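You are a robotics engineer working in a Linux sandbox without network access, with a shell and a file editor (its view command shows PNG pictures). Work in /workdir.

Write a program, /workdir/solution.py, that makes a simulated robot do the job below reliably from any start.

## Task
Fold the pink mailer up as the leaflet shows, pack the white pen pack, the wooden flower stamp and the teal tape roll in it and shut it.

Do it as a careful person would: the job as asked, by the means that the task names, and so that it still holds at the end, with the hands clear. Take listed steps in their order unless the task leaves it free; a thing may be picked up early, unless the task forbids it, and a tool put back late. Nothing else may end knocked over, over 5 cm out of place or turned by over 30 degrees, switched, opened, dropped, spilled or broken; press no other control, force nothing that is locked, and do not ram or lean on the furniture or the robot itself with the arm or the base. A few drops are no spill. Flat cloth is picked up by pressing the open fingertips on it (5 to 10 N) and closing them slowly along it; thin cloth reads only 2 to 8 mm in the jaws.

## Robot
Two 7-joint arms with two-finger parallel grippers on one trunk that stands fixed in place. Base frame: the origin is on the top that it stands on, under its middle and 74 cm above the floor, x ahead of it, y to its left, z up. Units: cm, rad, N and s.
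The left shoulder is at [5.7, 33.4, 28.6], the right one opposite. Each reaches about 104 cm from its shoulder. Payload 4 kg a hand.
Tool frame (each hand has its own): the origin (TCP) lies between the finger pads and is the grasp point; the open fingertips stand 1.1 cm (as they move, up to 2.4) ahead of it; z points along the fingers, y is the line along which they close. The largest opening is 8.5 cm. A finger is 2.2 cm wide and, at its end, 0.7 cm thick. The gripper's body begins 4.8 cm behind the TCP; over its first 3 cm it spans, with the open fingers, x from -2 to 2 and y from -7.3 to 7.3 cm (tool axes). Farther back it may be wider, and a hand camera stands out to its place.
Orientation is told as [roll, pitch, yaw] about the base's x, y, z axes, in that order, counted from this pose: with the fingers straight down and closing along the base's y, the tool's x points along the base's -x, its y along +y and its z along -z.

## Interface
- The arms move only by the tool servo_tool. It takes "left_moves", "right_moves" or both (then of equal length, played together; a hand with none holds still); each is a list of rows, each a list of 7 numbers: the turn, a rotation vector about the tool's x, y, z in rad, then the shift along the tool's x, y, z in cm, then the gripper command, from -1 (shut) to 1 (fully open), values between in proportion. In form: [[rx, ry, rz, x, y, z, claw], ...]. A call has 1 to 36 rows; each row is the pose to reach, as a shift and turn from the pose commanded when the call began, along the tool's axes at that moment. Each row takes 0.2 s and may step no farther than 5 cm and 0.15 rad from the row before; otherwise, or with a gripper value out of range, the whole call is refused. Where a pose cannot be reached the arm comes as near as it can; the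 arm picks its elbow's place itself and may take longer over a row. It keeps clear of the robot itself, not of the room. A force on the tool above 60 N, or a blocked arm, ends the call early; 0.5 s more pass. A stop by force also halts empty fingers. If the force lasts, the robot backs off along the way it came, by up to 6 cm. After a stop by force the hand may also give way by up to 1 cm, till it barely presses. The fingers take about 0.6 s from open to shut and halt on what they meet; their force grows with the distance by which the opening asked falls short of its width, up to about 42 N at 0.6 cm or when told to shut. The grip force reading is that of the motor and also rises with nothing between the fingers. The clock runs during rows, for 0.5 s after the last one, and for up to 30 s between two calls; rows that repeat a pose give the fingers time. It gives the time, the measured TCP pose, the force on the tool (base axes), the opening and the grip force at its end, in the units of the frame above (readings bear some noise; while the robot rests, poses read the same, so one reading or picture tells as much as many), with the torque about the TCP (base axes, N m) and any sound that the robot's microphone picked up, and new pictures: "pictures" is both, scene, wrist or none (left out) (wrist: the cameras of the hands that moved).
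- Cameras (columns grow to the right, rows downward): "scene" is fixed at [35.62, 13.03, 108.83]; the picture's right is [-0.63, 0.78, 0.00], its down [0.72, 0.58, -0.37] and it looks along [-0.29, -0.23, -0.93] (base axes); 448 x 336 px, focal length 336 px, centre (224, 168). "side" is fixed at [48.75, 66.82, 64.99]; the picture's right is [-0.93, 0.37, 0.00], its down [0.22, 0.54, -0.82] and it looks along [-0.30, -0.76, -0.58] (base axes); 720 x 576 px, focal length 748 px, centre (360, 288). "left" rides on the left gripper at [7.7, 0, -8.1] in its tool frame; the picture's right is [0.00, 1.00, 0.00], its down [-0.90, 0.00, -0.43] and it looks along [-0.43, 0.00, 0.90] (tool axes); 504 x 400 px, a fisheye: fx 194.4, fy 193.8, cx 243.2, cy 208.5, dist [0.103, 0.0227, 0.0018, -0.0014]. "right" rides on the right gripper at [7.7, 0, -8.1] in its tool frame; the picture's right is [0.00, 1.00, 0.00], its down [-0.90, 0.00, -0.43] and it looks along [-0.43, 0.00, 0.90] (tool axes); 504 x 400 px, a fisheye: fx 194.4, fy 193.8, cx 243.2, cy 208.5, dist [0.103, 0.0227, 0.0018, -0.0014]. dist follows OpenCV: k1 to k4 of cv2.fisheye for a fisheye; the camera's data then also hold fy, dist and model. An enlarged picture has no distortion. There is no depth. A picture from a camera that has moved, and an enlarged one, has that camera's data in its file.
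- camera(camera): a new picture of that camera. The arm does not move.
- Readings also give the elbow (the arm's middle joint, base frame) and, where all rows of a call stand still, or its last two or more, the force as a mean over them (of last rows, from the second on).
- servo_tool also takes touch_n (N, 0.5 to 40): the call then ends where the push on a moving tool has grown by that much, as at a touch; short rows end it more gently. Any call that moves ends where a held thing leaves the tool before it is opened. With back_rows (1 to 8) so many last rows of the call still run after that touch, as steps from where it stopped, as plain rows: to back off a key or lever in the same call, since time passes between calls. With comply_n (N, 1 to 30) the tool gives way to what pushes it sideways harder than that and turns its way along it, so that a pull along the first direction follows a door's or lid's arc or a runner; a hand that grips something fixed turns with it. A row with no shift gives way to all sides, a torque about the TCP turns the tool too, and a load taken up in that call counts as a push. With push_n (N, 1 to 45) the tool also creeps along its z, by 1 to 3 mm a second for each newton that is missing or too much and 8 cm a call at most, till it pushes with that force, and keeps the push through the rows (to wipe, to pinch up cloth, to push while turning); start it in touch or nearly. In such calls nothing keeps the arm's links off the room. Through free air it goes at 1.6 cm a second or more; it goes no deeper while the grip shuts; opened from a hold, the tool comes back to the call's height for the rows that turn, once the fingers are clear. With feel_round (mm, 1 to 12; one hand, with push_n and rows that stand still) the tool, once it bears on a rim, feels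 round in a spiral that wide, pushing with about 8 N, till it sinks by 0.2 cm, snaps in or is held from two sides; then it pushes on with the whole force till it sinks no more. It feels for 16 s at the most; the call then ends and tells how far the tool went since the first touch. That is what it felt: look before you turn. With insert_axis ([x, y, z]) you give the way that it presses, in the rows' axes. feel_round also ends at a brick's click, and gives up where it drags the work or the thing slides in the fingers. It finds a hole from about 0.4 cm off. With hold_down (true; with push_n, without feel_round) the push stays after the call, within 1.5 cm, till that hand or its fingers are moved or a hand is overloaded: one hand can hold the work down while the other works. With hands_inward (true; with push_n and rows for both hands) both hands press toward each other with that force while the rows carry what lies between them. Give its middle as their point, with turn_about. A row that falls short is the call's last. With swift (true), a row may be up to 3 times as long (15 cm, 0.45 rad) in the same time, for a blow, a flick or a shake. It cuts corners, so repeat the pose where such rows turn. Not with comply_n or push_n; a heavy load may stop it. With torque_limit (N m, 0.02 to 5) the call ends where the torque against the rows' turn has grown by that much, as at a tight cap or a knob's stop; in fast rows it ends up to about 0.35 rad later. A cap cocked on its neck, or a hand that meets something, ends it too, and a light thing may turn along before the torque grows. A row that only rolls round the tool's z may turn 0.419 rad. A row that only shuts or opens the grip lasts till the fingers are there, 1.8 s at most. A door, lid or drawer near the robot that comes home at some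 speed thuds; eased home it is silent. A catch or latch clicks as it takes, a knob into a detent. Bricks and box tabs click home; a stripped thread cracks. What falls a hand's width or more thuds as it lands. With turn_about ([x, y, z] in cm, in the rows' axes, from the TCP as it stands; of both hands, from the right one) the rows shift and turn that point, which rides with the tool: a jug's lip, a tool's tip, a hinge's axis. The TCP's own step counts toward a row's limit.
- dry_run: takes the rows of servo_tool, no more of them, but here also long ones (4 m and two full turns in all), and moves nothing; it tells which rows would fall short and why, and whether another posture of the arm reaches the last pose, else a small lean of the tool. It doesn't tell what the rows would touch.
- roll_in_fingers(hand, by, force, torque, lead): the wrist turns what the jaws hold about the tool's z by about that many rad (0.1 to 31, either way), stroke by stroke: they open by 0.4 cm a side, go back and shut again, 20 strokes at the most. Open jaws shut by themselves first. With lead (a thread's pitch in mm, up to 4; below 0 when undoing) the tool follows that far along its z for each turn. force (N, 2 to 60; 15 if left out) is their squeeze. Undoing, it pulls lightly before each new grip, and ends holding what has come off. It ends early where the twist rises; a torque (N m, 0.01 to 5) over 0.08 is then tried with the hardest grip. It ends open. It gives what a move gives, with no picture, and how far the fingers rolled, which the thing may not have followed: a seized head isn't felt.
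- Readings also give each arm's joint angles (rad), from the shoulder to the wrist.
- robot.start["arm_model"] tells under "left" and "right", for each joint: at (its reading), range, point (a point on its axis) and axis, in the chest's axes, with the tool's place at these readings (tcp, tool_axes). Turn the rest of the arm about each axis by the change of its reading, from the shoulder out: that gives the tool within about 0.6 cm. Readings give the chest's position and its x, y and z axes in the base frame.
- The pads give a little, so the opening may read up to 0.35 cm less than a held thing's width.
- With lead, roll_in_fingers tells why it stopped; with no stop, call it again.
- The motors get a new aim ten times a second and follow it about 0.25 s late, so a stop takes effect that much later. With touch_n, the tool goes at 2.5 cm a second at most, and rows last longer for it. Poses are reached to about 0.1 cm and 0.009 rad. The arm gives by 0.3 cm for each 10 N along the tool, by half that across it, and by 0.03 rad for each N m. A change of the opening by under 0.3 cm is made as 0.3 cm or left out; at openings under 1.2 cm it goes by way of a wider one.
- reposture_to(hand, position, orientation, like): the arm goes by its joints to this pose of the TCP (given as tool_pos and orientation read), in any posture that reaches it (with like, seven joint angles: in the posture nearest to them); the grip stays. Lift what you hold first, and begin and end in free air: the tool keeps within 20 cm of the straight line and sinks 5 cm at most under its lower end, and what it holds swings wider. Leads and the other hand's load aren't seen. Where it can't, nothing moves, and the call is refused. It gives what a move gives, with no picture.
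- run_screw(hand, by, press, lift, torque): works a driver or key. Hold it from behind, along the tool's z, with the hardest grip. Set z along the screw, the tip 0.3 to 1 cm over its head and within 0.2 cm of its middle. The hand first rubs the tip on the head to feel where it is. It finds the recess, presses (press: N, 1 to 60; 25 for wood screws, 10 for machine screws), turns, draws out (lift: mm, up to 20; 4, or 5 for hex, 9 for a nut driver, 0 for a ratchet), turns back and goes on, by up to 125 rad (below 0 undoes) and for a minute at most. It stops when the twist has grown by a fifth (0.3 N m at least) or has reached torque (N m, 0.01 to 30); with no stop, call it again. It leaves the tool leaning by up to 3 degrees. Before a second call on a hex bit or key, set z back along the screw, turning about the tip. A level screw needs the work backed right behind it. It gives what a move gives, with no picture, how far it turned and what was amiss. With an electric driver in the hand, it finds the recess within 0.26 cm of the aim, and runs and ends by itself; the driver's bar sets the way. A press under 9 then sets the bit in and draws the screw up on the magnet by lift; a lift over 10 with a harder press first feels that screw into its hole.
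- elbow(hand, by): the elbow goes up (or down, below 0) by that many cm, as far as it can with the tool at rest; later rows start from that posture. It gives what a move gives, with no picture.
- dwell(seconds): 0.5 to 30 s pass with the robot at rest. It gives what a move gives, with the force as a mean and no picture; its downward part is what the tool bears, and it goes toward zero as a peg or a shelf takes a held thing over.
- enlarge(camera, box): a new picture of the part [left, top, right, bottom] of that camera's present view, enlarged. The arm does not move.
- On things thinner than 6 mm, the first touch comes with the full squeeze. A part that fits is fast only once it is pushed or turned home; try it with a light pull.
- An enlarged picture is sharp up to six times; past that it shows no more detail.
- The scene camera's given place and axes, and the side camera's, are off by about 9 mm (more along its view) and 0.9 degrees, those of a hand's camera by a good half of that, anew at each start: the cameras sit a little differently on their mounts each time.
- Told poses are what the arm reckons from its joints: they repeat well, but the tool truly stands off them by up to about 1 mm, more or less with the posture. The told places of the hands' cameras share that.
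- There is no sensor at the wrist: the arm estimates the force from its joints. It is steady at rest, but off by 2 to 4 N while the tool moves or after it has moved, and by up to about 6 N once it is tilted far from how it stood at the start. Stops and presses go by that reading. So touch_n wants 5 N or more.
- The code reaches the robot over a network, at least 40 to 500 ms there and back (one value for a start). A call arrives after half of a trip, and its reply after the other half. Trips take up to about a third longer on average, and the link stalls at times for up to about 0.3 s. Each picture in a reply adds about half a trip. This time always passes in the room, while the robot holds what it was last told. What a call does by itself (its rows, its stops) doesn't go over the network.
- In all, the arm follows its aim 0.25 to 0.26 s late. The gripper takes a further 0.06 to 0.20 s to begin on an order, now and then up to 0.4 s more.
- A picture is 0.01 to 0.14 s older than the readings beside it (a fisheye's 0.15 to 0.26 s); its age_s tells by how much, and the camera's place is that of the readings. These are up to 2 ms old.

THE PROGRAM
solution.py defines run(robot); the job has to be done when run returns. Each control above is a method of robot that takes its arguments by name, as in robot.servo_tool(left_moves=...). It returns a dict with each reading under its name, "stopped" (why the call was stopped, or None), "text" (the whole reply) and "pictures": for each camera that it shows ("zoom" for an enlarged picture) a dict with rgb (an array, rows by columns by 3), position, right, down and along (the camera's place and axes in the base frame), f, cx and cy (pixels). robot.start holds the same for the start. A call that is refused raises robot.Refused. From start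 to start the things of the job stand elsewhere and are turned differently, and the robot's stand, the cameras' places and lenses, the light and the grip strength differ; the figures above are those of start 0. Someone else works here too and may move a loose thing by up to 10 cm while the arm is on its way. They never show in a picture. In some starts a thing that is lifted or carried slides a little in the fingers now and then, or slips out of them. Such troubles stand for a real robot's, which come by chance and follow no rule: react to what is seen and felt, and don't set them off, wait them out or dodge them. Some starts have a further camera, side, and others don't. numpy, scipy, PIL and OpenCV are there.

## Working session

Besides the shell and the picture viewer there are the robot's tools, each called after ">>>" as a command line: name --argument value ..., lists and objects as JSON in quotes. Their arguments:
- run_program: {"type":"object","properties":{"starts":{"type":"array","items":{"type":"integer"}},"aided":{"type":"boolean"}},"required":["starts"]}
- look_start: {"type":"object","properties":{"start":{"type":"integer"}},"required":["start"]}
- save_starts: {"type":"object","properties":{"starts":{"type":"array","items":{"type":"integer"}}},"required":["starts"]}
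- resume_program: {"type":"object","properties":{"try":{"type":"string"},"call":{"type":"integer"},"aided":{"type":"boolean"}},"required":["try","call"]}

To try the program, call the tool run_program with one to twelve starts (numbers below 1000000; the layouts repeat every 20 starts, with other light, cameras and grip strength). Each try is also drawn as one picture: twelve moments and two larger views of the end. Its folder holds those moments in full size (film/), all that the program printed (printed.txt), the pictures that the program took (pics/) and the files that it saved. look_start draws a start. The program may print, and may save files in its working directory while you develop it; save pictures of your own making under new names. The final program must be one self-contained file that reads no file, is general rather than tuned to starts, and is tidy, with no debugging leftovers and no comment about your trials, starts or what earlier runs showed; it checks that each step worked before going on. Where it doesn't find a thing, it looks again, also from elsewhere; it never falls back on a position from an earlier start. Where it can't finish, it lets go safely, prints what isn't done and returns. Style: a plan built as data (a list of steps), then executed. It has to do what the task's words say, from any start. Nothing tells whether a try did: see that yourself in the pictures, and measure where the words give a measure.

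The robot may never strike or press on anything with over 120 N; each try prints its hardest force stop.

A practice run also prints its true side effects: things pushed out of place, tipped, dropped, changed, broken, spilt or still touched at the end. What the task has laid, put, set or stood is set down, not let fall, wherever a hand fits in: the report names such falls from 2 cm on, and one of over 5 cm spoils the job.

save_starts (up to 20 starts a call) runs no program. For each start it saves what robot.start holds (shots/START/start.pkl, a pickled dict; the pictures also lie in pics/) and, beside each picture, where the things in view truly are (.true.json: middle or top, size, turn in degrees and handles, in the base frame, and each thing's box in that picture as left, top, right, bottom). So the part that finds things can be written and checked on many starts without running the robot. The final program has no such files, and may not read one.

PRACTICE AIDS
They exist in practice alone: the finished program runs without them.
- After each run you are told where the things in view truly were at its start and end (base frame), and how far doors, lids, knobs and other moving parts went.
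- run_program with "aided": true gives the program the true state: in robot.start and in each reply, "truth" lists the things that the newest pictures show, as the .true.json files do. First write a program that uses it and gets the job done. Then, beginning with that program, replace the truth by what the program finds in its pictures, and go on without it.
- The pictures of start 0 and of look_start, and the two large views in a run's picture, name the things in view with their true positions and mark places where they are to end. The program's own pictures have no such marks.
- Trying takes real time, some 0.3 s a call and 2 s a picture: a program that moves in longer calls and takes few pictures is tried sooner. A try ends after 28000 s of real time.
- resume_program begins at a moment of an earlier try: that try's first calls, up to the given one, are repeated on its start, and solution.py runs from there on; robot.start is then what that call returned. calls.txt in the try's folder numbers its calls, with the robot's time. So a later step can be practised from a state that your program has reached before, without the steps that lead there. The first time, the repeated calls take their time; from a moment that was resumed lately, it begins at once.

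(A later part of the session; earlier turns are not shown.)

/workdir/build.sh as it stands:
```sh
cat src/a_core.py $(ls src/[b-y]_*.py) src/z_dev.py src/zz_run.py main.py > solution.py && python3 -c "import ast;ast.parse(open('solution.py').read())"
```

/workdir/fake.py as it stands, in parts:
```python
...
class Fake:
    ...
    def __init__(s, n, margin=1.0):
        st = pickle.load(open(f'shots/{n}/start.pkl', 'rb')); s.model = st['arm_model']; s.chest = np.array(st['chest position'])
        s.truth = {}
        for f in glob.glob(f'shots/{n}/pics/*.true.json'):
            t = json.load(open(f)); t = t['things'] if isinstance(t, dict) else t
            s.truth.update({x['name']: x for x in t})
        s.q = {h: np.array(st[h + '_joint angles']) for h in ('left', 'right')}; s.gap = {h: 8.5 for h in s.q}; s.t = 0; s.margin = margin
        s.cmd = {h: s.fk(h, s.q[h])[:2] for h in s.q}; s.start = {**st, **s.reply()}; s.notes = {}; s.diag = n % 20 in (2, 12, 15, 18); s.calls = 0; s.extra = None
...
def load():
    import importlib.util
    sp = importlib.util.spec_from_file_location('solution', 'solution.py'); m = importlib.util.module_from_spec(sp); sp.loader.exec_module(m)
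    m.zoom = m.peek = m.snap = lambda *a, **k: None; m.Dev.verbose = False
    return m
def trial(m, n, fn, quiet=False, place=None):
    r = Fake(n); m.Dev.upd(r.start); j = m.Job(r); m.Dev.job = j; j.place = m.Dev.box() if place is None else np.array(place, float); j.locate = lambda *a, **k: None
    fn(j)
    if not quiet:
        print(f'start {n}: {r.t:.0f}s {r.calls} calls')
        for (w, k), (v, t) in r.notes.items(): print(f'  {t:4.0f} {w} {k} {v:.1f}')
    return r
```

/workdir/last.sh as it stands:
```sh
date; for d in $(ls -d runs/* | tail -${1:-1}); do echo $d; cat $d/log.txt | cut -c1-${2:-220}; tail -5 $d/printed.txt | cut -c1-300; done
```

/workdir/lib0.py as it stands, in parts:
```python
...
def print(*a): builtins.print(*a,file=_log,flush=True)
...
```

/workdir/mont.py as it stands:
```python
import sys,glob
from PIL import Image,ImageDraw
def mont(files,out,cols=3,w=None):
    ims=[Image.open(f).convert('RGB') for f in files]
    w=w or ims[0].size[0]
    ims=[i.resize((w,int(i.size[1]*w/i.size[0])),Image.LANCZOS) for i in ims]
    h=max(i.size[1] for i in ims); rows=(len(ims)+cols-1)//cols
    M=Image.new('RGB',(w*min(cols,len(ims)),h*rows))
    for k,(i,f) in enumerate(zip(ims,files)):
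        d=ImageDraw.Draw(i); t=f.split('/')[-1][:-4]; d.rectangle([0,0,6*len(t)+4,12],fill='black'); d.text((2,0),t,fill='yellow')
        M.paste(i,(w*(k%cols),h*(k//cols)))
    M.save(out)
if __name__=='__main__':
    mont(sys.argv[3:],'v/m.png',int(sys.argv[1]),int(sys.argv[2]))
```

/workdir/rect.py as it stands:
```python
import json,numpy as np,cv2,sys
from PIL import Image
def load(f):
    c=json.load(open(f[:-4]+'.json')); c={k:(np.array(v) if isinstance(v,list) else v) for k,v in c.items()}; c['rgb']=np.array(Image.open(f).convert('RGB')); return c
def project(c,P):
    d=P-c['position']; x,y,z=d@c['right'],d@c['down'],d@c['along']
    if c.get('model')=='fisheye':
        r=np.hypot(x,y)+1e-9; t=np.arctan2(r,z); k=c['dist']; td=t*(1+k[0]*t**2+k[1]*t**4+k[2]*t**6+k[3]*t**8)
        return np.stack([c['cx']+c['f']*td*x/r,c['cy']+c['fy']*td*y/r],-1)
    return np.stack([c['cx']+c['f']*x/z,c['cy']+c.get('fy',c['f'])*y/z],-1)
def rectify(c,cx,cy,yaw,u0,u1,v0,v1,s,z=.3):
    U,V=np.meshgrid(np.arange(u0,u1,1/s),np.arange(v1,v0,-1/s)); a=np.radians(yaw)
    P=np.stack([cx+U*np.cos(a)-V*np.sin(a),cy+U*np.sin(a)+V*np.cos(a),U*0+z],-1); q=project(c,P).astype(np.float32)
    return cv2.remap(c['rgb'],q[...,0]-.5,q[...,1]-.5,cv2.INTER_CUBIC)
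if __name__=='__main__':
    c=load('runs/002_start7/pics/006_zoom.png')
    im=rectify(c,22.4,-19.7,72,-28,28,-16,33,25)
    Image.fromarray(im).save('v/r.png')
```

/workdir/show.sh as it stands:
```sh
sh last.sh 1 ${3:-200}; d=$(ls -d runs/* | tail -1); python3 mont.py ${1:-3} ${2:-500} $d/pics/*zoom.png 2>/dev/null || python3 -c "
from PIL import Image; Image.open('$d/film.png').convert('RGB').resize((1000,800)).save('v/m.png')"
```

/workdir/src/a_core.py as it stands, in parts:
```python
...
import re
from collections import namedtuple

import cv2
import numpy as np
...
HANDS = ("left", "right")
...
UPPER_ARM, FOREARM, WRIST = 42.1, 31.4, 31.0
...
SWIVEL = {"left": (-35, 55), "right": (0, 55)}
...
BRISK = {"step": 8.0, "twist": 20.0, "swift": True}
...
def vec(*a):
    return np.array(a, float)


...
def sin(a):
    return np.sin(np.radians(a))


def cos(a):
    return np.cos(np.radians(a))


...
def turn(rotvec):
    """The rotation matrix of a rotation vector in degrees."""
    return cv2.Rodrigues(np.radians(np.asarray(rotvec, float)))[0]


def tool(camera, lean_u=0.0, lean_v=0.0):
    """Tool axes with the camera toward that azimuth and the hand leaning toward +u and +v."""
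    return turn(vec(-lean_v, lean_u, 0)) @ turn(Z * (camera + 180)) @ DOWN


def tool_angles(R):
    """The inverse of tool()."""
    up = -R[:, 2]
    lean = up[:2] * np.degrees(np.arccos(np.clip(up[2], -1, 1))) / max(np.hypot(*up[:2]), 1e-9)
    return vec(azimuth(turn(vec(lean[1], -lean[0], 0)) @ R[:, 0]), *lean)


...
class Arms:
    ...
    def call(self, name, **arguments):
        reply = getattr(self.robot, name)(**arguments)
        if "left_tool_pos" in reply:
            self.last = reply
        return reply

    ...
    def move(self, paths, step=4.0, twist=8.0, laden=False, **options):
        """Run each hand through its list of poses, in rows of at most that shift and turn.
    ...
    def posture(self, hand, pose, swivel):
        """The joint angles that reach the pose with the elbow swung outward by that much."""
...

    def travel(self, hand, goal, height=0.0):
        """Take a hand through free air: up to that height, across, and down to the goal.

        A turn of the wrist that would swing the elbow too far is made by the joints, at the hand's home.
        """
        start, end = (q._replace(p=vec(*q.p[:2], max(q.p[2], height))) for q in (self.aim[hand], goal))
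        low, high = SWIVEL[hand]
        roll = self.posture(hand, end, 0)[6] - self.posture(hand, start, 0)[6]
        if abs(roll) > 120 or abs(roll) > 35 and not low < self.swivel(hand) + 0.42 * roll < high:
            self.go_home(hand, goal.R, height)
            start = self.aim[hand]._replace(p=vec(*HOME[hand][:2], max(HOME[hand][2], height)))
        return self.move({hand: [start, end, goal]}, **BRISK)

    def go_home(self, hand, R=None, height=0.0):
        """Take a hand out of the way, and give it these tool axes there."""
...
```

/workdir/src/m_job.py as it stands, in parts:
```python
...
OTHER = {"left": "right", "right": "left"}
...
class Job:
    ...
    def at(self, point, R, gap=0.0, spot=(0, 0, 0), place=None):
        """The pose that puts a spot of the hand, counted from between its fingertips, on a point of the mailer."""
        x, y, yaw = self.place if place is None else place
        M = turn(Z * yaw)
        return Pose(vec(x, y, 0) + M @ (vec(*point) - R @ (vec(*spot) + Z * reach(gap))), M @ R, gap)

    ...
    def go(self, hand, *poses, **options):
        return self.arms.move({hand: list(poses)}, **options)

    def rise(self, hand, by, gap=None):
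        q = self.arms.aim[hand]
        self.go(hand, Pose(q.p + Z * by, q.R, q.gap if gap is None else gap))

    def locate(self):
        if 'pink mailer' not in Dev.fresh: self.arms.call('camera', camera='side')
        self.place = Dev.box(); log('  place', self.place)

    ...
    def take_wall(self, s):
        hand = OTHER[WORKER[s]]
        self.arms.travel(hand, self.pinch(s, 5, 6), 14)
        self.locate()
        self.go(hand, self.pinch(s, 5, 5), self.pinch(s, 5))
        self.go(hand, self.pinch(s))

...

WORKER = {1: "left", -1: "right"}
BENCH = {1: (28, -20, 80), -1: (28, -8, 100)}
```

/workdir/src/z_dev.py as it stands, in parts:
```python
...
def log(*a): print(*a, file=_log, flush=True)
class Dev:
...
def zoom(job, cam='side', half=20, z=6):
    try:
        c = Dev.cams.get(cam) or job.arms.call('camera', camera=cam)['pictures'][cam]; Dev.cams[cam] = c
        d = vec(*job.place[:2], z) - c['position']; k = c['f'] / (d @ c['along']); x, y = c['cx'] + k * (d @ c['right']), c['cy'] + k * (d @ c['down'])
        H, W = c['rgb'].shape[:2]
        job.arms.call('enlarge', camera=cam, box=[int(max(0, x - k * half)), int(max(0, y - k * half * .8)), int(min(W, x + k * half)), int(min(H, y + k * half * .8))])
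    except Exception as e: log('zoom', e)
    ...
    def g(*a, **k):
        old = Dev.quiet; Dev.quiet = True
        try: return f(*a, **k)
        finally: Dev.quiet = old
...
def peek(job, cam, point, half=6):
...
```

View /workdir/v/m.png

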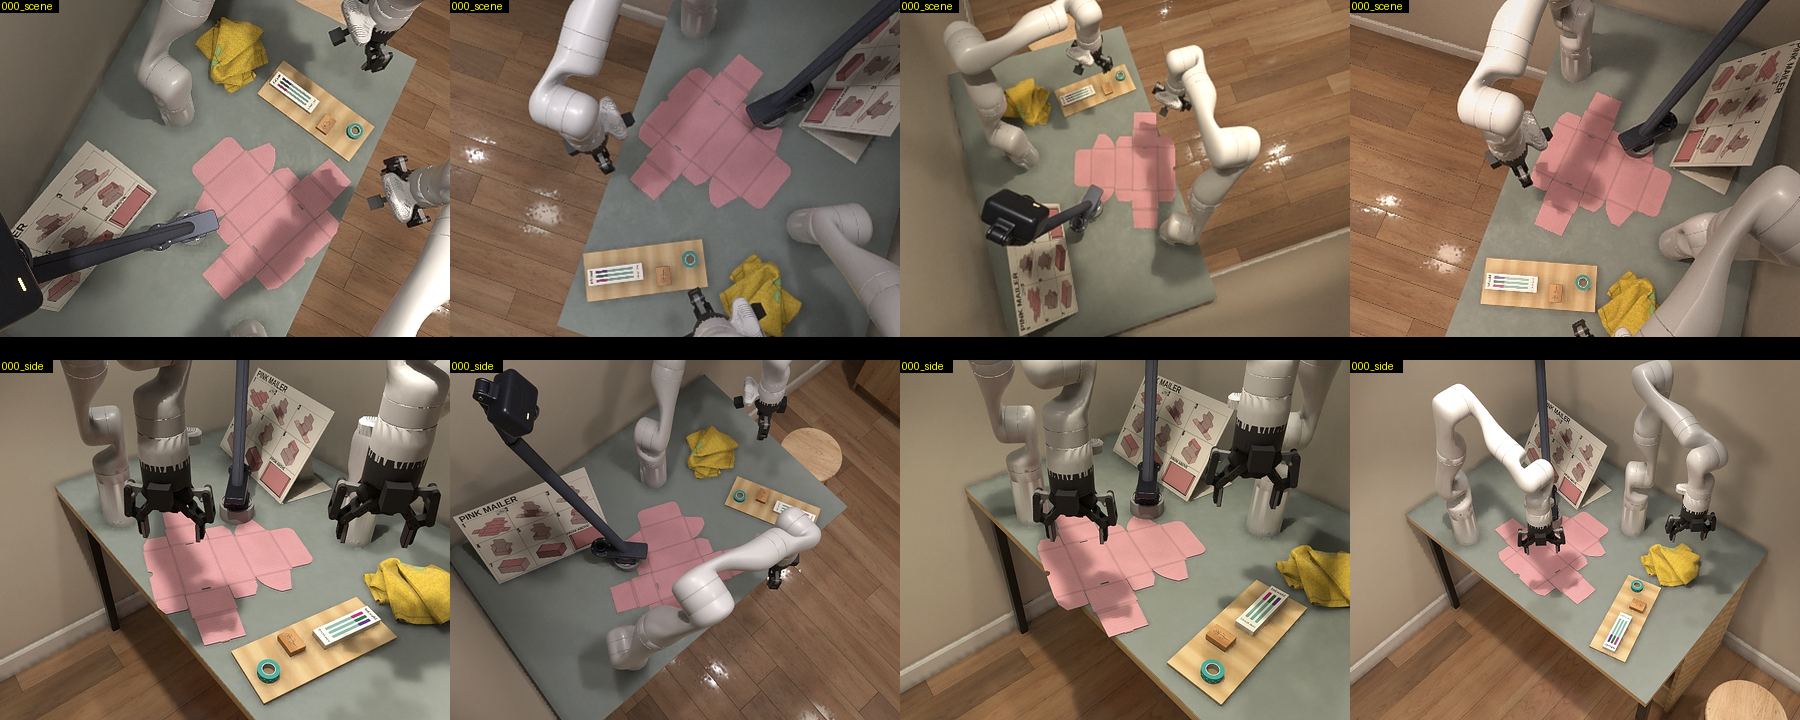

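```bash
cd /workdir && python3 - <<'E'
import json
t=json.load(open('shots/7/pics/000_side.true.json')); t=t['things'] if isinstance(t,dict) else t
for x in t:
    if not x['name'].startswith('pink mailer ') or 'inside' in x['name'] or 'front wall' in x['name']: print(x)
E
tail -12 runs/043_start7/calls.txt | cut -c1-150; tail -8 runs/043_start7/log.txt | cut -c1-200
```

```text
{'name': 'pink mailer', 'centre': [22.4, -19.7, 0.2], 'size': [18.6, 10.3, 0.3], 'yaw': 72.0, 'tilt': 0, 'foot_top_z': [0.0, 0.3], 'box': [351, 248, 441, 331]}
{'name': 'white pen pack', 'centre': [9.0, 14.7, 1.8], 'size': [4.4, 14.8, 1.7], 'yaw': 95.0, 'tilt': 0, 'foot_top_z': [0.9, 2.6], 'box': [502, 419, 648, 482]}
{'name': 'pink mailer inside', 'top': [22.0, -19.5, 0.3], 'size': [14.2, 7.6], 'yaw': 72.0}
{'name': 'wooden flower stamp', 'centre': [21.9, 14.0, 1.8], 'size': [3.8, 5.0, 1.8], 'yaw': -175.0, 'tilt': 0, 'foot_top_z': [0.9, 2.7], 'box': [433, 431, 482, 481]}
{'name': 'teal tape roll', 'centre': [29.3, 18.2, 1.7], 'size': [4.4, 4.4, 1.6], 'yaw': 95.0, 'tilt': 0, 'foot_top_z': [0.9, 2.5], 'box': [374, 473, 418, 518]}
{'name': 'pink mailer front wall', 'centre': [30.7, -22.3, 0.2], 'moves': 'turns', 'axis': [-0.3, -0.95, 0.0], 'pivot': [27.3, -21.2, 0.2], 'now': -0.0, 'shut_open': [90.0, 0.0], 'box': [300, 245, 374, 322]}
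{'name': 'order board', 'centre': [17.0, 15.5, 0.5], 'size': [13.0, 33.0, 0.9], 'yaw': 95.0, 'tilt': 0, 'foot_top_z': [0.0, 0.9], 'box': [342, 402, 665, 554]}
115 304.5 s servo_tool
116 305.6 s servo_tool
117 307.1 s servo_tool
118 308.3 s servo_tool
119 310.2 s servo_tool
120 311.8 s servo_tool
121 313.9 s servo_tool
122 316.6 s servo_tool
123 317.9 s servo_tool
124 319.6 s servo_tool
125 320.9 s servo_tool
126 321.5 s enlarge
#119 310s R(-8.1,1.9,2.4|2.7) F(3,-0,5) d(0.1,0.3,-1|0) liw=64 lwt=98 >> stopped in row 3 (right hand): the held thing left the tool; the commanded pose is now the measured one
#120 312s R(-8.1,2.0,2.3|2.8) F(1,-1,11) d(0.1,0.3,-1|0) liw=65 lwt=96
#121 314s R(-8.9,2.3,2.6|1.0) F(5,-3,-2) d(-0.0,0.4,-1|1) lfe=90 liw=109 lwt=71
#122 317s R(-8.9,2.2,1.3|1.1) F(1,2,3) d(0.1,0.3,-1|0) liw=87 lwt=92 >> heard: click | stopped in row 6 (right hand): the held thing left the tool; the commanded pose is now the measured one
#123 318s R(-8.9,2.2,1.2|1.1) F(3,5,15) d(0.1,0.3,-1|0) 
#124 320s R(-8.9,2.2,2.2|3.0) F(2,1,1) d(-0.0,0.3,-1|0) 
#125 321s R(-9.0,2.2,10.3|3.0) F(0,0,-1) d(-0.0,0.3,-1|0) lfe-
real 380.70625734329224
```

```bash
cd /workdir && python3 - <<'E'
s=open('src/m_job.py').read()
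b=s.index('\n\nWORKER = {')
new='''
    def let_go_wall(self, s):
        hand = OTHER[WORKER[s]]
        self.rise(hand, 0, 3)
        self.rise(hand, 7)

    def find(self, name):
        if name not in Dev.fresh: self.arms.call('camera', camera='scene')
        t = Dev.T[name]
        return vec(*t['centre'][:2], t['yaw'] + 90), t['foot_top_z'][0]

    def grasps(self, name, place, floor):
        """The ways to take a thing: hand, pose at the thing, and pose over a point of the mailer's floor."""
        thing = THINGS[name]
        for hand, flip, (point, R, tilt) in product(HANDS, thing.turns, thing.grips):
            def over(v, z, lean=0.0, gap=thing.width - 0.6, point=point, R=R, tilt=tilt):
                T = turn(Y * tilt)
                middle = vec(thing.goal[0], v, 0.35 + z + thing.size[0] / 2 * abs(sin(tilt)))
                return self.at(middle + T @ point, turn(X * lean) @ T @ R, gap)
            yield hand, self.at(point + Z * floor, R, thing.width - 0.6, place=place + (0, 0, flip)), over

    def pack(self, name):
        thing, arms = THINGS[name], self.arms
        place, floor = self.find(name)
        hand, grip, over = min(self.grasps(name, place, floor), key=lambda g: arms.strain(g[0], g[1], g[2](0, 0)))
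        log(name, hand, tool_angles(grip.R), arms.posture(hand, grip, 10), arms.posture(hand, over(0, 0), 10))
        arms.travel(OTHER[hand], arms.aim[OTHER[hand]]._replace(p=vec(*PARK[OTHER[hand]])), 14)
        wide = grip._replace(gap=thing.width + 2)
        arms.travel(hand, wide._replace(p=grip.p + 6 * Z), 15, self.porch(grip.p))
        self.go(hand, wide._replace(p=grip.p + 1.5 * Z), wide)
        self.go(hand, grip)
        self.rise(hand, 4)
        self.locate()
        arms.travel(hand, over(-1, 9, thing.lean), 15, self.porch(grip.p), laden=True)
        v = thing.goal[1]
        self.go(hand, over(max(v - 0.5, -0.6), 7, thing.lean), over(max(v - 0.5, -0.6), 3.6, thing.lean), over(v, 2.2))
        self.go(hand, over(v, 0), touch_n=8)
        peek(self, hand, (0, 0, 1), 10)
        self.rise(hand, 0, thing.width + 0.6)
        q = arms.aim[hand]
        self.go(hand, q._replace(p=q.p - 2.5 * q.R[:, 2]), *[over(*p, thing.lean, q.gap) for p in ((max(v - 1, -0.6), 4), (-1, 9), (-3, 10))])
'''
s=s[:b]+new+s[b:]+'''
Thing = namedtuple("Thing", "size width goal lean turns grips")
THINGS = {
    "wooden flower stamp": Thing((5.0, 3.8, 1.8), 5.0, (2.8, 2.85), 0, (0, 180), [(0.6 * Z, tool(270, 0, -15), -10)]),
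    "teal tape roll": Thing((4.4, 4.4, 1.6), 4.4, (-3.2, 2.65), 0, range(0, 360, 20), [(0.6 * Z, tool(270, 0, -15), 10)]),
    "white pen pack": Thing((14.8, 4.4, 1.7), 4.4, (0, -1.7), 9, (0, 180),
                            [(vec(4.5 * s, 0, 0.7), tool(a), -13 * s) for s in (1, -1) for a in (0, 180)]),
}
PARK = {"left": (46, 36, 26), "right": (44, -36, 22)}
'''
open('src/m_job.py','w').write(s)
s=open('src/a_core.py').read()
s=s.replace("from collections import namedtuple\n","from collections import namedtuple\nfrom itertools import product\n")
s=s.replace("def travel(self, hand, goal, height=0.0):","def travel(self, hand, goal, height=0.0, via=None, laden=False):")
s=s.replace('''        return self.move({hand: [start, end, goal]}, **BRISK)
''','''        between = [] if via is None else [end._replace(p=vec(*via[:2], end.p[2]))]
        return self.move({hand: [start, *between, end, goal]}, **({"laden": True} if laden else BRISK))

    def strain(self, hand, *poses):
        """A measure of how awkward it is for an arm to go through these poses."""
        joints = np.array([self.posture(hand, pose, np.mean(SWIVEL[hand])) for pose in (self.aim[hand], *poses)])
        spans = vec(*[np.linalg.norm(q.p - WRIST * q.R[:, 2] - self.shoulder[hand]) for q in poses])
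        excess = np.r_[np.abs(joints[1:, 5]) - 105, np.abs(joints[1:, 6]) - 150, 5 * (np.abs(spans - 44) - 16)]
        rolls = np.abs(np.diff(joints[:, 6]))
        return 10 * np.maximum(excess, 0).sum() + 0.4 * rolls[0] + rolls[1:].sum() + spans.sum()
''')
open('src/a_core.py','w').write(s)
s=open('src/m_job.py').read()
s=s.replace('''    def pack(self, name):''','''    def porch(self, point):
        """A point by way of which a hand gets from that point to the mailer's front, clear of the upright lid."""
        back = turn(Z * self.place[2]) @ Y
        return point - back * max(0, 3 + (point - vec(*self.place[:2], 0)) @ back)

    def pack(self, name):''')
open('src/m_job.py','w').write(s)
E
cat > main.py <<'E'
N0 = 125
def main(j):
    j.let_go_wall(-1); j.locate()
    for n in THINGS: j.pack(n)
    zoom(j,'scene',14)
E
cat > k1.py <<'E'
from fake import *
m=load()
def f(j):
    j.arms.robot.picking=True
    j.arms.go_home("right",m.tool(10)); j.arms.go_home("left",m.tool(280)); j.take_wall(-1); j.arms.travel('right',j.at((-9,2,10),m.tool(270,0,-22))); m.main(j)
m.log=print
for n in (7,3): trial(m,n,f,place=m.BENCH[-1])
E
sh build.sh; python3 k1.py
```

```text
#2 11s rep right 0.02 
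#4 21s rep left 0.01 
wooden flower stamp right [ 5.   14.94  1.31] [ 55.34  50.3  -12.99  85.73  -3.67  52.5  -56.96] [ 26.54  39.71 -15.68 116.6  -10.72  33.68 -18.74]
teal tape roll left [35.   12.29  8.6 ] [  5.49  34.72 -17.54 129.71  -5.77  25.48 -50.4 ] [ 42.07  45.8  -13.96  99.06 -13.84  35.29 -49.19]
#23 62s rep left 0.01 
white pen pack right [-175.   -0.   -0.] [ 82.06  43.35 -14.53  99.61  15.86  39.05  79.83] [ 29.51  30.43 -19.5  129.62  -3.27  13.73  57.3 ]
#35 91s rep right 0.02 
start 7: 110s 40 calls
    11  right reposture 0.0
    21  left reposture 0.0
    62 pack:509 left reposture 0.0
    91 pack:509 right reposture 0.0Traceback (most recent call last):
  File "/workdir/k1.py", line 7, in <module>
    for n in (7,3): trial(m,n,f,place=m.BENCH[-1])
                    ~~~~~^^^^^^^^^^^^^^^^^^^^^^^^^
  File "/workdir/fake.py", line 96, in trial
    fn(j)
    ~~^^^
  File "/workdir/k1.py", line 5, in f
    j.arms.go_home("right",m.tool(10)); j.arms.go_home("left",m.tool(280)); j.take_wall(-1); j.arms.travel('right',j.at((-9,2,10),m.tool(270,0,-22))); m.main(j)
    ~~~~~~~~~~~~~~^^^^^^^^^^^^^^^^^^^^
  File "/workdir/solution.py", line 192, in go_home
    self.move({hand: [now._replace(p=vec(*now.p[:2], max(now.p[2], height))), home]}, **BRISK)
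    ~~~~~~~~~^^^^^^^^^^^^^^^^^^^^^^^^^^^^^^^^^^^^^^^^^^^^^^^^^^^^^^^^^^^^^^^^^^^^^^^^^^^^^^^^^
  File "/workdir/solution.py", line 601, in _dev_move
    why = _move(self, paths, *a, **k)
  File "/workdir/solution.py", line 125, in move
    reply = self.call("servo_tool", **moves, **options)
  File "/workdir/solution.py", line 564, in _dev_call
    Dev.n += 1; r = _call(self, name, **kw); Dev.upd(r)
                    ~~~~~^^^^^^^^^^^^^^^^^^
  File "/workdir/solution.py", line 93, in call
    reply = getattr(self.robot, name)(**arguments)
  File "/workdir/fake.py", line 79, in servo_tool
    s.t += .2; s.check(hands)
               ~~~~~~~^^^^^^^
  File "/workdir/fake.py", line 59, in check
    bd = s.truth['order board']; M = rod([0, 0, -np.radians(bd['yaw'])])
         ~~~~~~~^^^^^^^^^^^^^^^
KeyError: 'order board'
```

```bash
cd /workdir && python3 - <<'E'
s=open('fake.py').read()
s=s.replace("        s.q = {h: np.array(st[h + '_joint angles'])","        if 'order board' not in s.truth: a, b = s.truth['white pen pack'], s.truth['teal tape roll']; s.truth['order board'] = {'name': 'order board', 'yaw': a['yaw'], 'centre': list(.6 * np.array(a['centre']) + .4 * np.array(b['centre']) - (0, .6, 0)), 'size': [13, 33, .9]}\n        s.q = {h: np.array(st[h + '_joint angles'])")
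open('fake.py','w').write(s)
E
python3 k1.py | tail -12
```

```text
wooden flower stamp right [ 2.   14.99  0.52] [ 63.99  49.85 -13.08  86.84  -5.56  49.16 -67.12] [ 26.56  39.69 -15.68 116.62 -10.73  33.67 -18.77]
#61 52s rep right 0.02 
teal tape roll right [-8.   14.85 -2.09] [ 59.07  54.63 -12.25  74.77  -5.45  55.39 -71.33] [ 33.64  41.42 -15.13 111.27  12.04  47.12 -47.67]
white pen pack right [-178.   -0.   -0.] [ 91.86  47.62 -13.5   88.88  14.07  45.17  70.93] [ 29.54  30.41 -19.51 129.63  -3.25  13.74  57.24]
#79 94s rep right 0.02 
start 3: 114s 40 calls
     1  R joint7 4.8
    11  right reposture 0.0
    22  left reposture 0.0
    52 pack:514 right reposture 0.0
    94 pack:509 right reposture 0.0
   104 pack:514 R.camera~.base 0.4
```

>>> resume_program --try "043_start7" --call 125 --aided true

```text
start 7: the program ran to its end; ended at 424 s after 46 calls; force stops 0; side effects: none; picture: runs/051_start7/film.png
truly, at the start (base frame, cm): pink mailer middle [22.4, -19.7, 0.2], turned 72.0 degrees; white pen pack middle [9.0, 14.7, 1.8], turned 95.0 degrees; pink mailer inside top [22.0, -19.5, 0.3], turned 72.0 degrees; wooden flower stamp middle [21.9, 14.0, 1.8], turned -175.0 degrees; teal tape roll middle [29.3, 18.2, 1.7], turned 95.0 degrees; pink mailer right inner wall middle [28.6, 0.2, 0.2], turned to 0.0 degrees (shut 90.0, open 0.0); pink mailer right wall top middle [27.5, -3.5, 0.2], turned to 0.0 degrees (shut 90.0, open 0.0); pink mailer front wall middle [30.7, -22.3, 0.2], turned to -0.0 degrees (shut 90.0, open 0.0); pink mailer right front ear middle [34.0, -11.5, 0.2], turned to -0.0 degrees (shut 90.0, open 0.0); pink mailer right outer wall middle [26.3, -7.3, 0.2], turned to -0.0 degrees (shut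 90.0, open 0.0); pink mailer left front ear middle [27.2, -33.0, 0.2], turned to -0.0 degrees (shut 90.0, open 0.0); order board middle [17.0, 15.5, 0.5], turned 95.0 degrees; pink mailer right back ear middle [17.5, -6.3, 0.2], turned to 0.0 degrees (shut 90.0, open 0.0); pink mailer left outer wall middle [18.4, -32.1, 0.2], turned to -0.0 degrees (shut 90.0, open 0.0); pink mailer left wall top middle [17.2, -35.9, 0.2], turned to 0.0 degrees (shut 90.0, open 0.0)
truly, at the end (base frame, cm): pink mailer middle [28.3, -8.0, 0.2], turned 98.0 degrees; white pen pack middle [29.6, -7.8, 1.2], turned 10.0 degrees; pink mailer inside top [27.9, -8.1, 0.3], turned 98.0 degrees; wooden flower stamp middle [24.8, -5.0, 1.2], turned -171.0 degrees; teal tape roll middle [25.9, -11.6, 1.1], turned 72.0 degrees; pink mailer lid middle [22.7, -8.8, 12.4], turned to -3.0 degrees (shut 90.0, open 0.0); pink mailer right wall top middle [27.0, 0.9, 7.5], turned to 85.9 degrees (shut 90.0, open 0.0); pink mailer tuck flap middle [22.1, -8.9, 20.7], turned to -1.5 degrees (shut 90.0, open 0.0); pink mailer right lid wing middle [21.2, 1.9, 12.3], turned to 1.2 degrees (shut 90.0, open 0.0); pink mailer front wall middle [33.4, -7.3, 3.8], turned to 89.4 degrees (shut 90.0, open 0.0); pink mailer right inner wall middle [27.0, 0.5, 3.9], turned to 93.6 degrees (shut 90.0, open 0.0); pink mailer right outer wall middle [26.9, 1.2, 3.8], turned to 89.6 degrees (shut 90.0, open 0.0); pink mailer right back ear middle [24.1, 0.5, 3.7], turned to 89.5 degrees (shut 90.0, open 0.0); pink mailer back wall middle [23.1, -8.8, 3.8], turned to 89.0 degrees (shut 90.0, open 0.0); pink mailer left wall top middle [29.6, -17.0, 7.4], turned to 92.0 degrees (shut 90.0, open 0.0); pink mailer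 left lid wing middle [24.3, -19.6, 12.3], turned to 0.0 degrees (shut 90.0, open 0.0)
truly, parts that move: pink mailer right inner wall turns from 90 (shut) to 0 (open) degrees: 0 at the start, 0 to 93.6 on the way, 93.6 at the end; pink mailer right wall top turns from 90 (shut) to 0 (open) degrees: 0 at the start, 0 to 86.1 on the way, 85.9 at the end; pink mailer front wall turns from 90 (shut) to 0 (open) degrees: -0 at the start, -0 to 90.2 on the way, 89.4 at the end; pink mailer right front ear turns from 90 (shut) to 0 (open) degrees: -0 at the start, -0 to 89.5 on the way, 89.5 at the end; pink mailer right outer wall turns from 90 (shut) to 0 (open) degrees: -0 at the start, -0 to 89.6 on the way, 89.6 at the end; pink mailer left front ear turns from 90 (shut) to 0 (open) degrees: -0 at the start, -0 to 89.5 on the way, 89.5 at the end; pink mailer right back ear turns from 90 (shut) to 0 (open) degrees: 0 at the start, 0 to 89.5 on the way, 89.5 at the end; pink mailer left outer wall turns from 90 (shut) to 0 (open) degrees: -0 at the start, -0 to 89.6 on the way, 89.6 at the end
```

```bash
cd /workdir && sh show.sh 4 480 170
```

```text
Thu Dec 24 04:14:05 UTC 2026
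runs/051_start7
  place [27.7  -8.2  99.11]
#126 322s L(6.3,-5.1,4.0|3.0) F(1,1,1) d(0.0,0.0,0|0) fw=90 lbe=90 lfe=90 liw=87 low=90 lwt=92 riw=93 row=90 rwt=86
#127 324s L(6.3,-5.1,11.1|3.0) F(-0,-0,-0) d(0.0,0.0,-0|0) fw-
  place [27.7 -8.2 99. ]
wooden flower stamp right [ 5.   14.94  1.31] [ 55.34  50.3  -12.99  85.73  -3.67  52.5  -56.96] [ 26.3   39.42 -15.77 117.51 -11.2   32.86 -19.13]
#130 332s rep right 0.05 
#132 337s R(22.8,2.1,2.0|7.0) F(1,2,1) d(0.0,0.0,0|0) bw=89 fw=90 lfe- low- lwt-
#133 340s R(22.8,2.1,1.6|5.0) F(1,2,1) d(0.0,0.0,0|0) 
#134 342s R(22.8,2.3,5.5|5.0) F(4,1,3) d(0.0,0.0,0|0) lwt=92 lbe-
  place [27.7  -8.2  99.11]
#136 347s R(2.7,2.8,3.7|5.0) F(3,1,1) d(0.0,0.0,0|0) lbe=90 low=90
#137 349s R(2.7,2.8,1.5|5.0) F(3,1,0) d(0.0,0.0,0|0) lfe=90
#140 352s R(2.7,2.8,1.6|5.6) F(3,1,0) d(0.0,0.0,0|0) 
#141 354s R(2.8,-3.0,11.3|5.6) F(1,0,1) d(0.0,0.0,0|0) lbe- low-
teal tape roll left [35.   12.29  8.6 ] [  5.49  34.72 -17.54 129.71  -5.77  25.48 -50.4 ] [ 42.56  45.88 -13.94  98.84 -13.77  35.55 -48.86]
#144 367s rep left 0.07 
#146 370s L(25.8,-5.9,1.9|6.4) F(-0,-0,1) d(0.0,0.0,0|0) liw-
#147 372s L(25.8,-5.8,1.6|4.2) F(-0,0,1) d(0.0,0.0,0|0) 
#148 373s L(25.9,-5.7,5.6|4.2) F(-1,-0,-1) d(0.0,0.0,0|0) 
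  place [27.7  -8.2  99.11]
#150 379s L(-3.2,2.6,3.5|4.2) F(-1,0,1) d(0.0,0.0,0|0) lbe=90 liw=87 low=90 row-
#151 381s L(-3.1,2.7,1.3|4.2) F(0,-0,0) d(0.0,0.0,0|0) row=90 rwt-
#154 383s L(-3.1,2.7,1.5|5.0) F(0,-0,1) d(0.0,0.0,0|0) rwt=86 lfe-
#155 385s L(-3.1,-3.0,11.4|5.1) F(-1,3,-0) d(0.0,0.0,0|0) row-
white pen pack right [-175.   -0.   -0.] [ 82.06  43.35 -14.53  99.61  15.86  39.05  79.83] [ 29.55  30.19 -19.63 130.33  -2.82  13.08  55.8 ]
#158 399s rep right 0.03 
#160 406s R(25.9,19.3,2.1|6.4) F(-0,-1,2) d(0.0,0.0,0|0) row=90 liw- low- lwt-
#161 407s R(25.9,19.3,1.7|4.4) F(-0,-1,2) d(0.0,0.0,0|0) 
#162 408s R(25.8,19.3,5.7|4.4) F(-1,0,-0) d(0.0,0.0,0|0) 
  place [27.7  -8.2  99.11]
#164 415s R(4.3,-1.7,6.0|4.4) F(2,1,2) d(0.1,-0.2,-0|0) liw=87 low=90 lwt=92
#165 417s R(4.2,-1.7,3.9|4.4) F(1,0,2) d(0.1,-0.3,-0|0) l=-2
#168 420s R(4.2,-1.7,3.9|5.0) F(-0,-1,1) d(0.1,-0.6,-1|0) fw=89 l=-5 rfe=90 riw=94 lbe-
#169 422s R(4.2,-3.0,13.8|5.0) F(3,-0,0) d(0.1,-0.6,-1|0) l=-3 liw- low-
real 203.58815360069275
```

View /workdir/v/m.png

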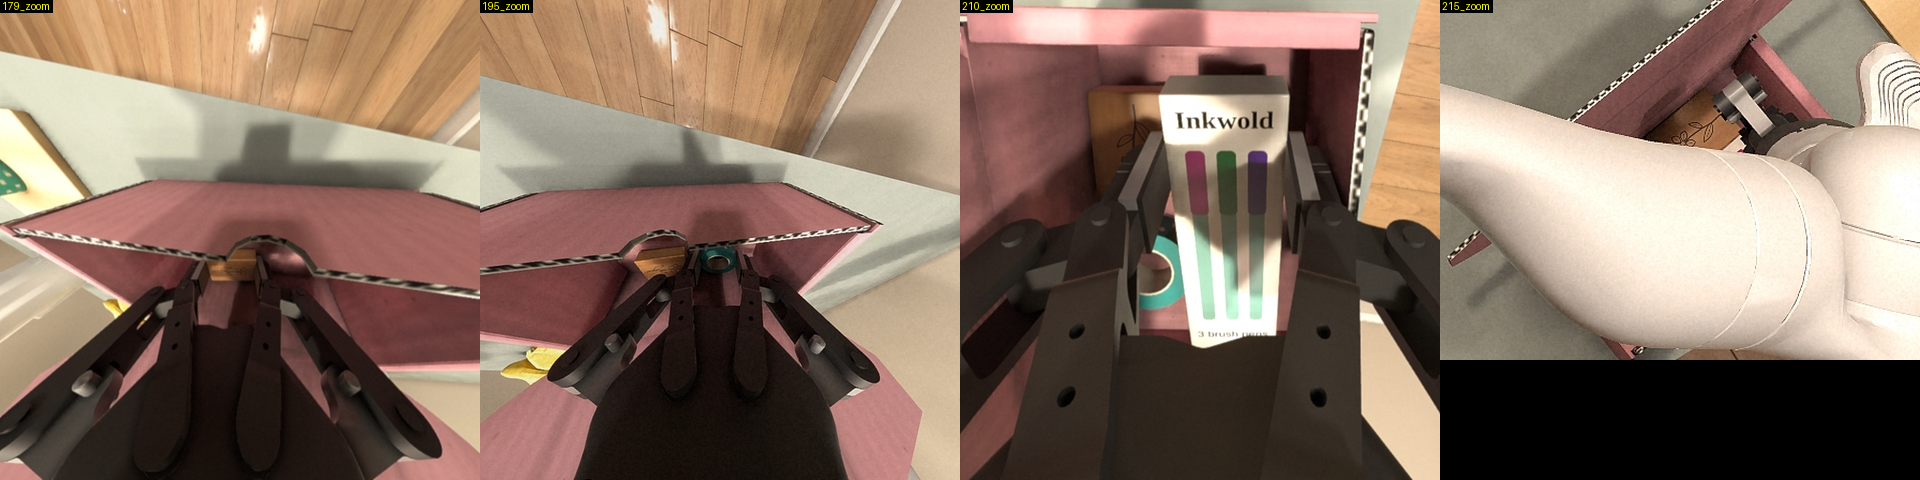

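```bash
cd /workdir && sed -i 's/4.4, (0, -1.7), 9/4.4, (0, -1.5), 9/' src/m_job.py; ls runs/051_start7/pics | head -30; ls runs/051_start7; cat runs/051_start7/pics/210_zoom.json; cat shots/7/pics/000_left.json; nproc; free -g | head -2; python3 - <<'E'
import pickle,numpy as np
np.set_printoptions(suppress=True,precision=1,linewidth=200)
for n in list(range(20))+[27,22,42]:
    s=pickle.load(open(f'shots/{n}/start.pkl','rb')); P=s['pictures']
    print(n,np.array(s['left_tool_pos']),np.array(s['right_tool_pos']),'scene',np.array(P['scene']['position']),round(P['scene']['f']),'side',np.array(P['side']['position']),round(P['side']['f']),P['side']['rgb'].shape[:2], np.array(s['chest position']))
E
```

```text
178_right.json
178_right.png
179_zoom.json
179_zoom.png
194_left.json
194_left.png
195_zoom.json
195_zoom.png
209_right.json
209_right.png
210_zoom.json
210_zoom.png
214_scene.json
214_scene.png
215_zoom.json
215_zoom.png
calls.txt
film
film.png
log.txt
pics
printed.txt
solution.py
{"position": [27.86, 1.28, 15.74], "right": [0.9867, 0.1628, -0.0016], "down": [0.1593, -0.963, 0.2175], "along": [0.0339, -0.2148, -0.9761], "f": 345.7, "cx": 304.3, "cy": 90.8, "age_s": 0.261}{"position": [36.98, 11.51, 35.33], "right": [-0.0019, 1.0, -0.0005], "down": [0.9026, 0.0018, 0.4305], "along": [0.4305, 0.0004, -0.9026], "f": 194.4, "cx": 243.2, "cy": 208.5, "fy": 193.8, "dist": [0.103, 0.0227, 0.0018, -0.0014], "model": "fisheye", "age_s": 0.152}2
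               total        used        free      shared  buff/cache   available
Mem:               3           0           3           0           0           3
0 [48.  25.4 31.5] [45.  -9.3 28.4] scene [ 35.6  13.  108.8] 336 side [48.8 66.8 65. ] 748 (576, 720) [-0.  -0.  28.6]
1 [36.5  9.  33.4] [ 45.  -30.5  30.3] scene [ 30.1 -13.6 113.8] 352 side [ 25.  106.  138.9] 791 (576, 720) [-0.   0.  28.6]
2 [48.  25.5 33.2] [45.5 -6.6 28.8] scene [  7.9  -1.9 117.7] 415 side [101.4   9.6  74.2] 684 (576, 720) [-0.  -0.  28.6]
3 [46.6 28.  27.3] [45.2 -8.3 28.4] scene [ 28.8   5.7 113.1] 265 side [-28.9  45.6  88.6] 511 (576, 720) [ 0.  -0.  28.6]
4 [45.1  9.  26.3] [ 44.6 -31.   28.9] scene [ 40.   -3.3 106.1] 377 side [37.  60.9 67.3] 693 (576, 720) [-0.  -0.  28.6]
5 [44.4 12.3 27.6] [ 49.9 -29.7  31.3] scene [ 39.5  -6.6 110.4] 328 side [-27.6 154.6 152.9] 791 (576, 720) [ 0.   0.  28.6]
6 [44.5 11.2 28.2] [ 46.1 -28.9  24.1] scene [ 34.2  -3.  111.7] 281 side [-23.9  46.9  79.9] 617 (576, 720) [ 0.  -0.  28.6]
7 [44.5 11.5 27.3] [ 47.4 -26.5  31.9] scene [ 33.3 -28.3 115.2] 333 side [38.5 66.4 64.3] 747 (576, 720) [-0.  -0.  28.6]
8 [42.  18.8 32.8] [ 44.7 -10.5  29.4] scene [ 34.   -2.4 112.2] 313 side [38.6 62.3 72.6] 674 (576, 720) [ 0.   0.  28.6]
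9 [45.1  9.1 26. ] [ 47.6 -26.2  29.5] scene [ 30.9 -17.4 107.4] 369 side [-19.4  39.1  81.7] 549 (576, 720) [-0.  -0.  28.6]
10 [44.6 11.3 25.1] [ 46.5 -28.   29.2] scene [ 29.6 -12.4 109.5] 329 side [ 47.8 125.2 107.1] 791 (576, 720) [ 0.   0.  28.6]
11 [36.8  8.1 32.9] [ 47.6 -26.3  32.8] scene [ 45.8 -16.4 107.1] 365 side [27.6 61.2 76. ] 750 (576, 720) [ 0.   0.  28.6]
12 [40.3 36.6 32.9] [45.5 -6.8 23.7] scene [ 37.7  15.8 119.1] 421 side [ 20.3 -47.2 148.9] 704 (576, 720) [-0.   0.  28.6]
13 [44.5 11.7 31.3] [ 49.9 -32.7  23.7] scene [ 40.6 -11.8 111.8] 362 side [102.5  58.4 145.5] 791 (576, 720) [-0.   0.  28.6]
14 [44.6 11.1 26.6] [ 40.  -22.6  28.2] scene [ 30.9  -2.7 112.7] 332 side [-10.4  48.2  83.8] 673 (576, 720) [-0.  -0.  28.6]
15 [42.  18.8 31.8] [ 44.7 -10.8  24.4] scene [ -8.3 -18.5 148.1] 366 side [104.6   4.8  71.1] 681 (576, 720) [-0.   0.  28.6]
16 [51.5 17.3 23.9] [ 41.8 -19.1  34.1] scene [ 37.6   6.5 112.3] 335 side [ 78.4  69.6 155.7] 791 (576, 720) [ 0.   0.  28.6]
17 [42.8 16.8 28.2] [ 43.5 -15.1  25.9] scene [ 33.4   0.8 109.5] 263 side [ 70.8 -66.3  70.3] 535 (576, 720) [-0.   0.  28.6]
18 [40.5 42.4 33.3] [37.6 -2.5 27.4] scene [ 37.5  25.3 113.8] 371 side [138.2   2.3 148.4] 791 (576, 720) [-0.  -0.  28.6]
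19 [42.7 17.  27.3] [ 47.3 -26.8  32.4] scene [ 45.4   7.4 107.1] 272 side [ 80.9  65.4 153.5] 791 (576, 720) [ 0.   0.  28.6]
27 [43.3 15.5 25.2] [ 47.6 -26.2  25.1] scene [ 50.2  -8.4 110.7] 335 side [101.9  57.4 149.6] 791 (576, 720) [ 0.   0.  28.6]
22 [45.9 29.1 28.7] [ 44.4 -12.2  31.8] scene [ 42.3 -15.3 115.5] 343 side [136.2 -19.5 148.7] 791 (576, 720) [-0.  -0.  28.6]
42 [48.5 24.5 26.5] [ 52.2 -14.9  23.7] scene [ 51.3 -10.6 112.8] 285 side [ 73.5 119.3 129.9] 791 (576, 720) [ 0.   0.  28.6]
```

```bash
cd /workdir && cat > e3.py <<'E'
import pickle,numpy as np,cv2,json,glob
from rect import *
np.set_printoptions(suppress=True,precision=2,linewidth=200)
from collections import defaultdict
D=defaultdict(list)
for d in sorted(glob.glob('shots/*')):
    if not glob.glob(d+'/start.pkl'): continue
    T={}
    for f in glob.glob(f'{d}/pics/*.true.json'):
        t=json.load(open(f)); t=t['things'] if isinstance(t,dict) else t
        T.update({x['name']:x for x in t})
    def P(name,pts,z):
        t=T[name]; a=np.radians(t['yaw']); pts=np.array(pts,float)
        return np.c_[t['centre'][0]+pts[:,0]*np.cos(a)-pts[:,1]*np.sin(a),t['centre'][1]+pts[:,0]*np.sin(a)+pts[:,1]*np.cos(a),pts[:,0]*0+z]
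    g=lambda a,b,c,e:[(u,v) for u in np.linspace(a,b,9) for v in np.linspace(c,e,9)]
    S={'pink':P('pink mailer',g(-7,7,-8,24),.3),'table':P('pink mailer',g(17,24,9,20),0),'stamp':P('wooden flower stamp',g(-1,1,-1,1),2.7),'pen':P('white pen pack',g(-1.5,1.5,-6,6),2.6)}
    for cam in ('scene','side','left','right'):
        c=load(f'{d}/pics/000_{cam}.png'); L=np.log(cv2.GaussianBlur(c['rgb'].astype(np.float32),(0,0),.8)+12)
        for k,p in S.items():
            q=project(c,p).astype(int); ok=(q>=0).all(1)&(q<L.shape[1::-1]).all(1)
            if ok.sum()<30: continue
            v=np.median(L[q[ok,1],q[ok,0]]@np.array([[1,-1,0],[0,-1,1],[1,-2,1],[0,1,0]]).T,0); v[3]=np.exp(v[3])-12
            D[k,cam in('left','right')].append(v)
for k in sorted(D): 
    print(k,len(D[k]));  print('   '.join(str(r) for r in np.percentile(D[k],[5,25,50,75,95],axis=0).T))
ims=[]
for f in ['shots/3/pics/000_scene.png','shots/12/pics/000_scene.png','shots/5/pics/000_right.png','runs/051_start7/pics/194_left.png','runs/051_start7/pics/215_zoom.png']:
    c=load(f); print(c['rgb'].shape); L=np.log(cv2.GaussianBlur(c['rgb'].astype(np.float32),(0,0),.8)+12); p=L@[1,-2,1]
    ims.append(cv2.resize(np.vstack([c['rgb'],np.repeat(np.clip(128+p*300,0,255).astype(np.uint8)[...,None],3,2)]),(400,620)))
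Image.fromarray(np.hstack(ims)).save('v/m.png')
E
python3 e3.py
```

```text
('pen', False) 80
[-0.05 -0.01  0.01  0.05  0.16]   [-0.27 -0.11 -0.08 -0.05 -0.03]   [-0.14 -0.1  -0.08 -0.06 -0.02]   [145.78 169.33 189.77 209.3  232.57]
('pen', True) 40
[-0.09 -0.03 -0.   -0.    0.02]   [-0.12 -0.07 -0.01  0.    0.  ]   [-0.14 -0.08 -0.03 -0.01  0.01]   [  0.2    0.66 210.56 234.49 249.9 ]
('pink', False) 80
[0.26 0.29 0.32 0.34 0.38]   [-0.06 -0.03 -0.01  0.01  0.04]   [0.25 0.29 0.31 0.33 0.36]   [116.99 131.46 145.77 156.6  179.1 ]
('pink', True) 67
[0.03 0.22 0.27 0.31 0.34]   [-0.06 -0.03 -0.    0.01  0.04]   [0.01 0.21 0.27 0.3  0.33]   [ 39.09 159.52 175.91 189.07 210.99]
('stamp', False) 80
[0.19 0.24 0.26 0.3  0.33]   [-0.44 -0.39 -0.36 -0.33 -0.29]   [-0.15 -0.12 -0.1  -0.07 -0.04]   [103.83 129.01 140.69 152.46 174.97]
('stamp', True) 75
[-0.    0.15  0.25  0.29  0.33]   [-0.46 -0.41 -0.37 -0.23  0.  ]   [-0.17 -0.12 -0.1  -0.03  0.01]   [  0.28 121.67 155.74 176.13 199.82]
('table', False) 80
[-0.06 -0.03 -0.01  0.01  0.07]   [-0.13 -0.1  -0.08 -0.06 -0.02]   [-0.14 -0.11 -0.09 -0.07  0.02]   [ 75.53 112.31 131.32 145.56 159.07]
('table', True) 40
[-0.06 -0.02  0.    0.01  0.04]   [-0.14 -0.11 -0.07 -0.05 -0.02]   [-0.13 -0.11 -0.09 -0.07 -0.04]   [125.56 149.78 164.89 178.41 195.81]
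(336, 448, 3)
(336, 448, 3)
(400, 504, 3)
(400, 504, 3)
(336, 448, 3)
```

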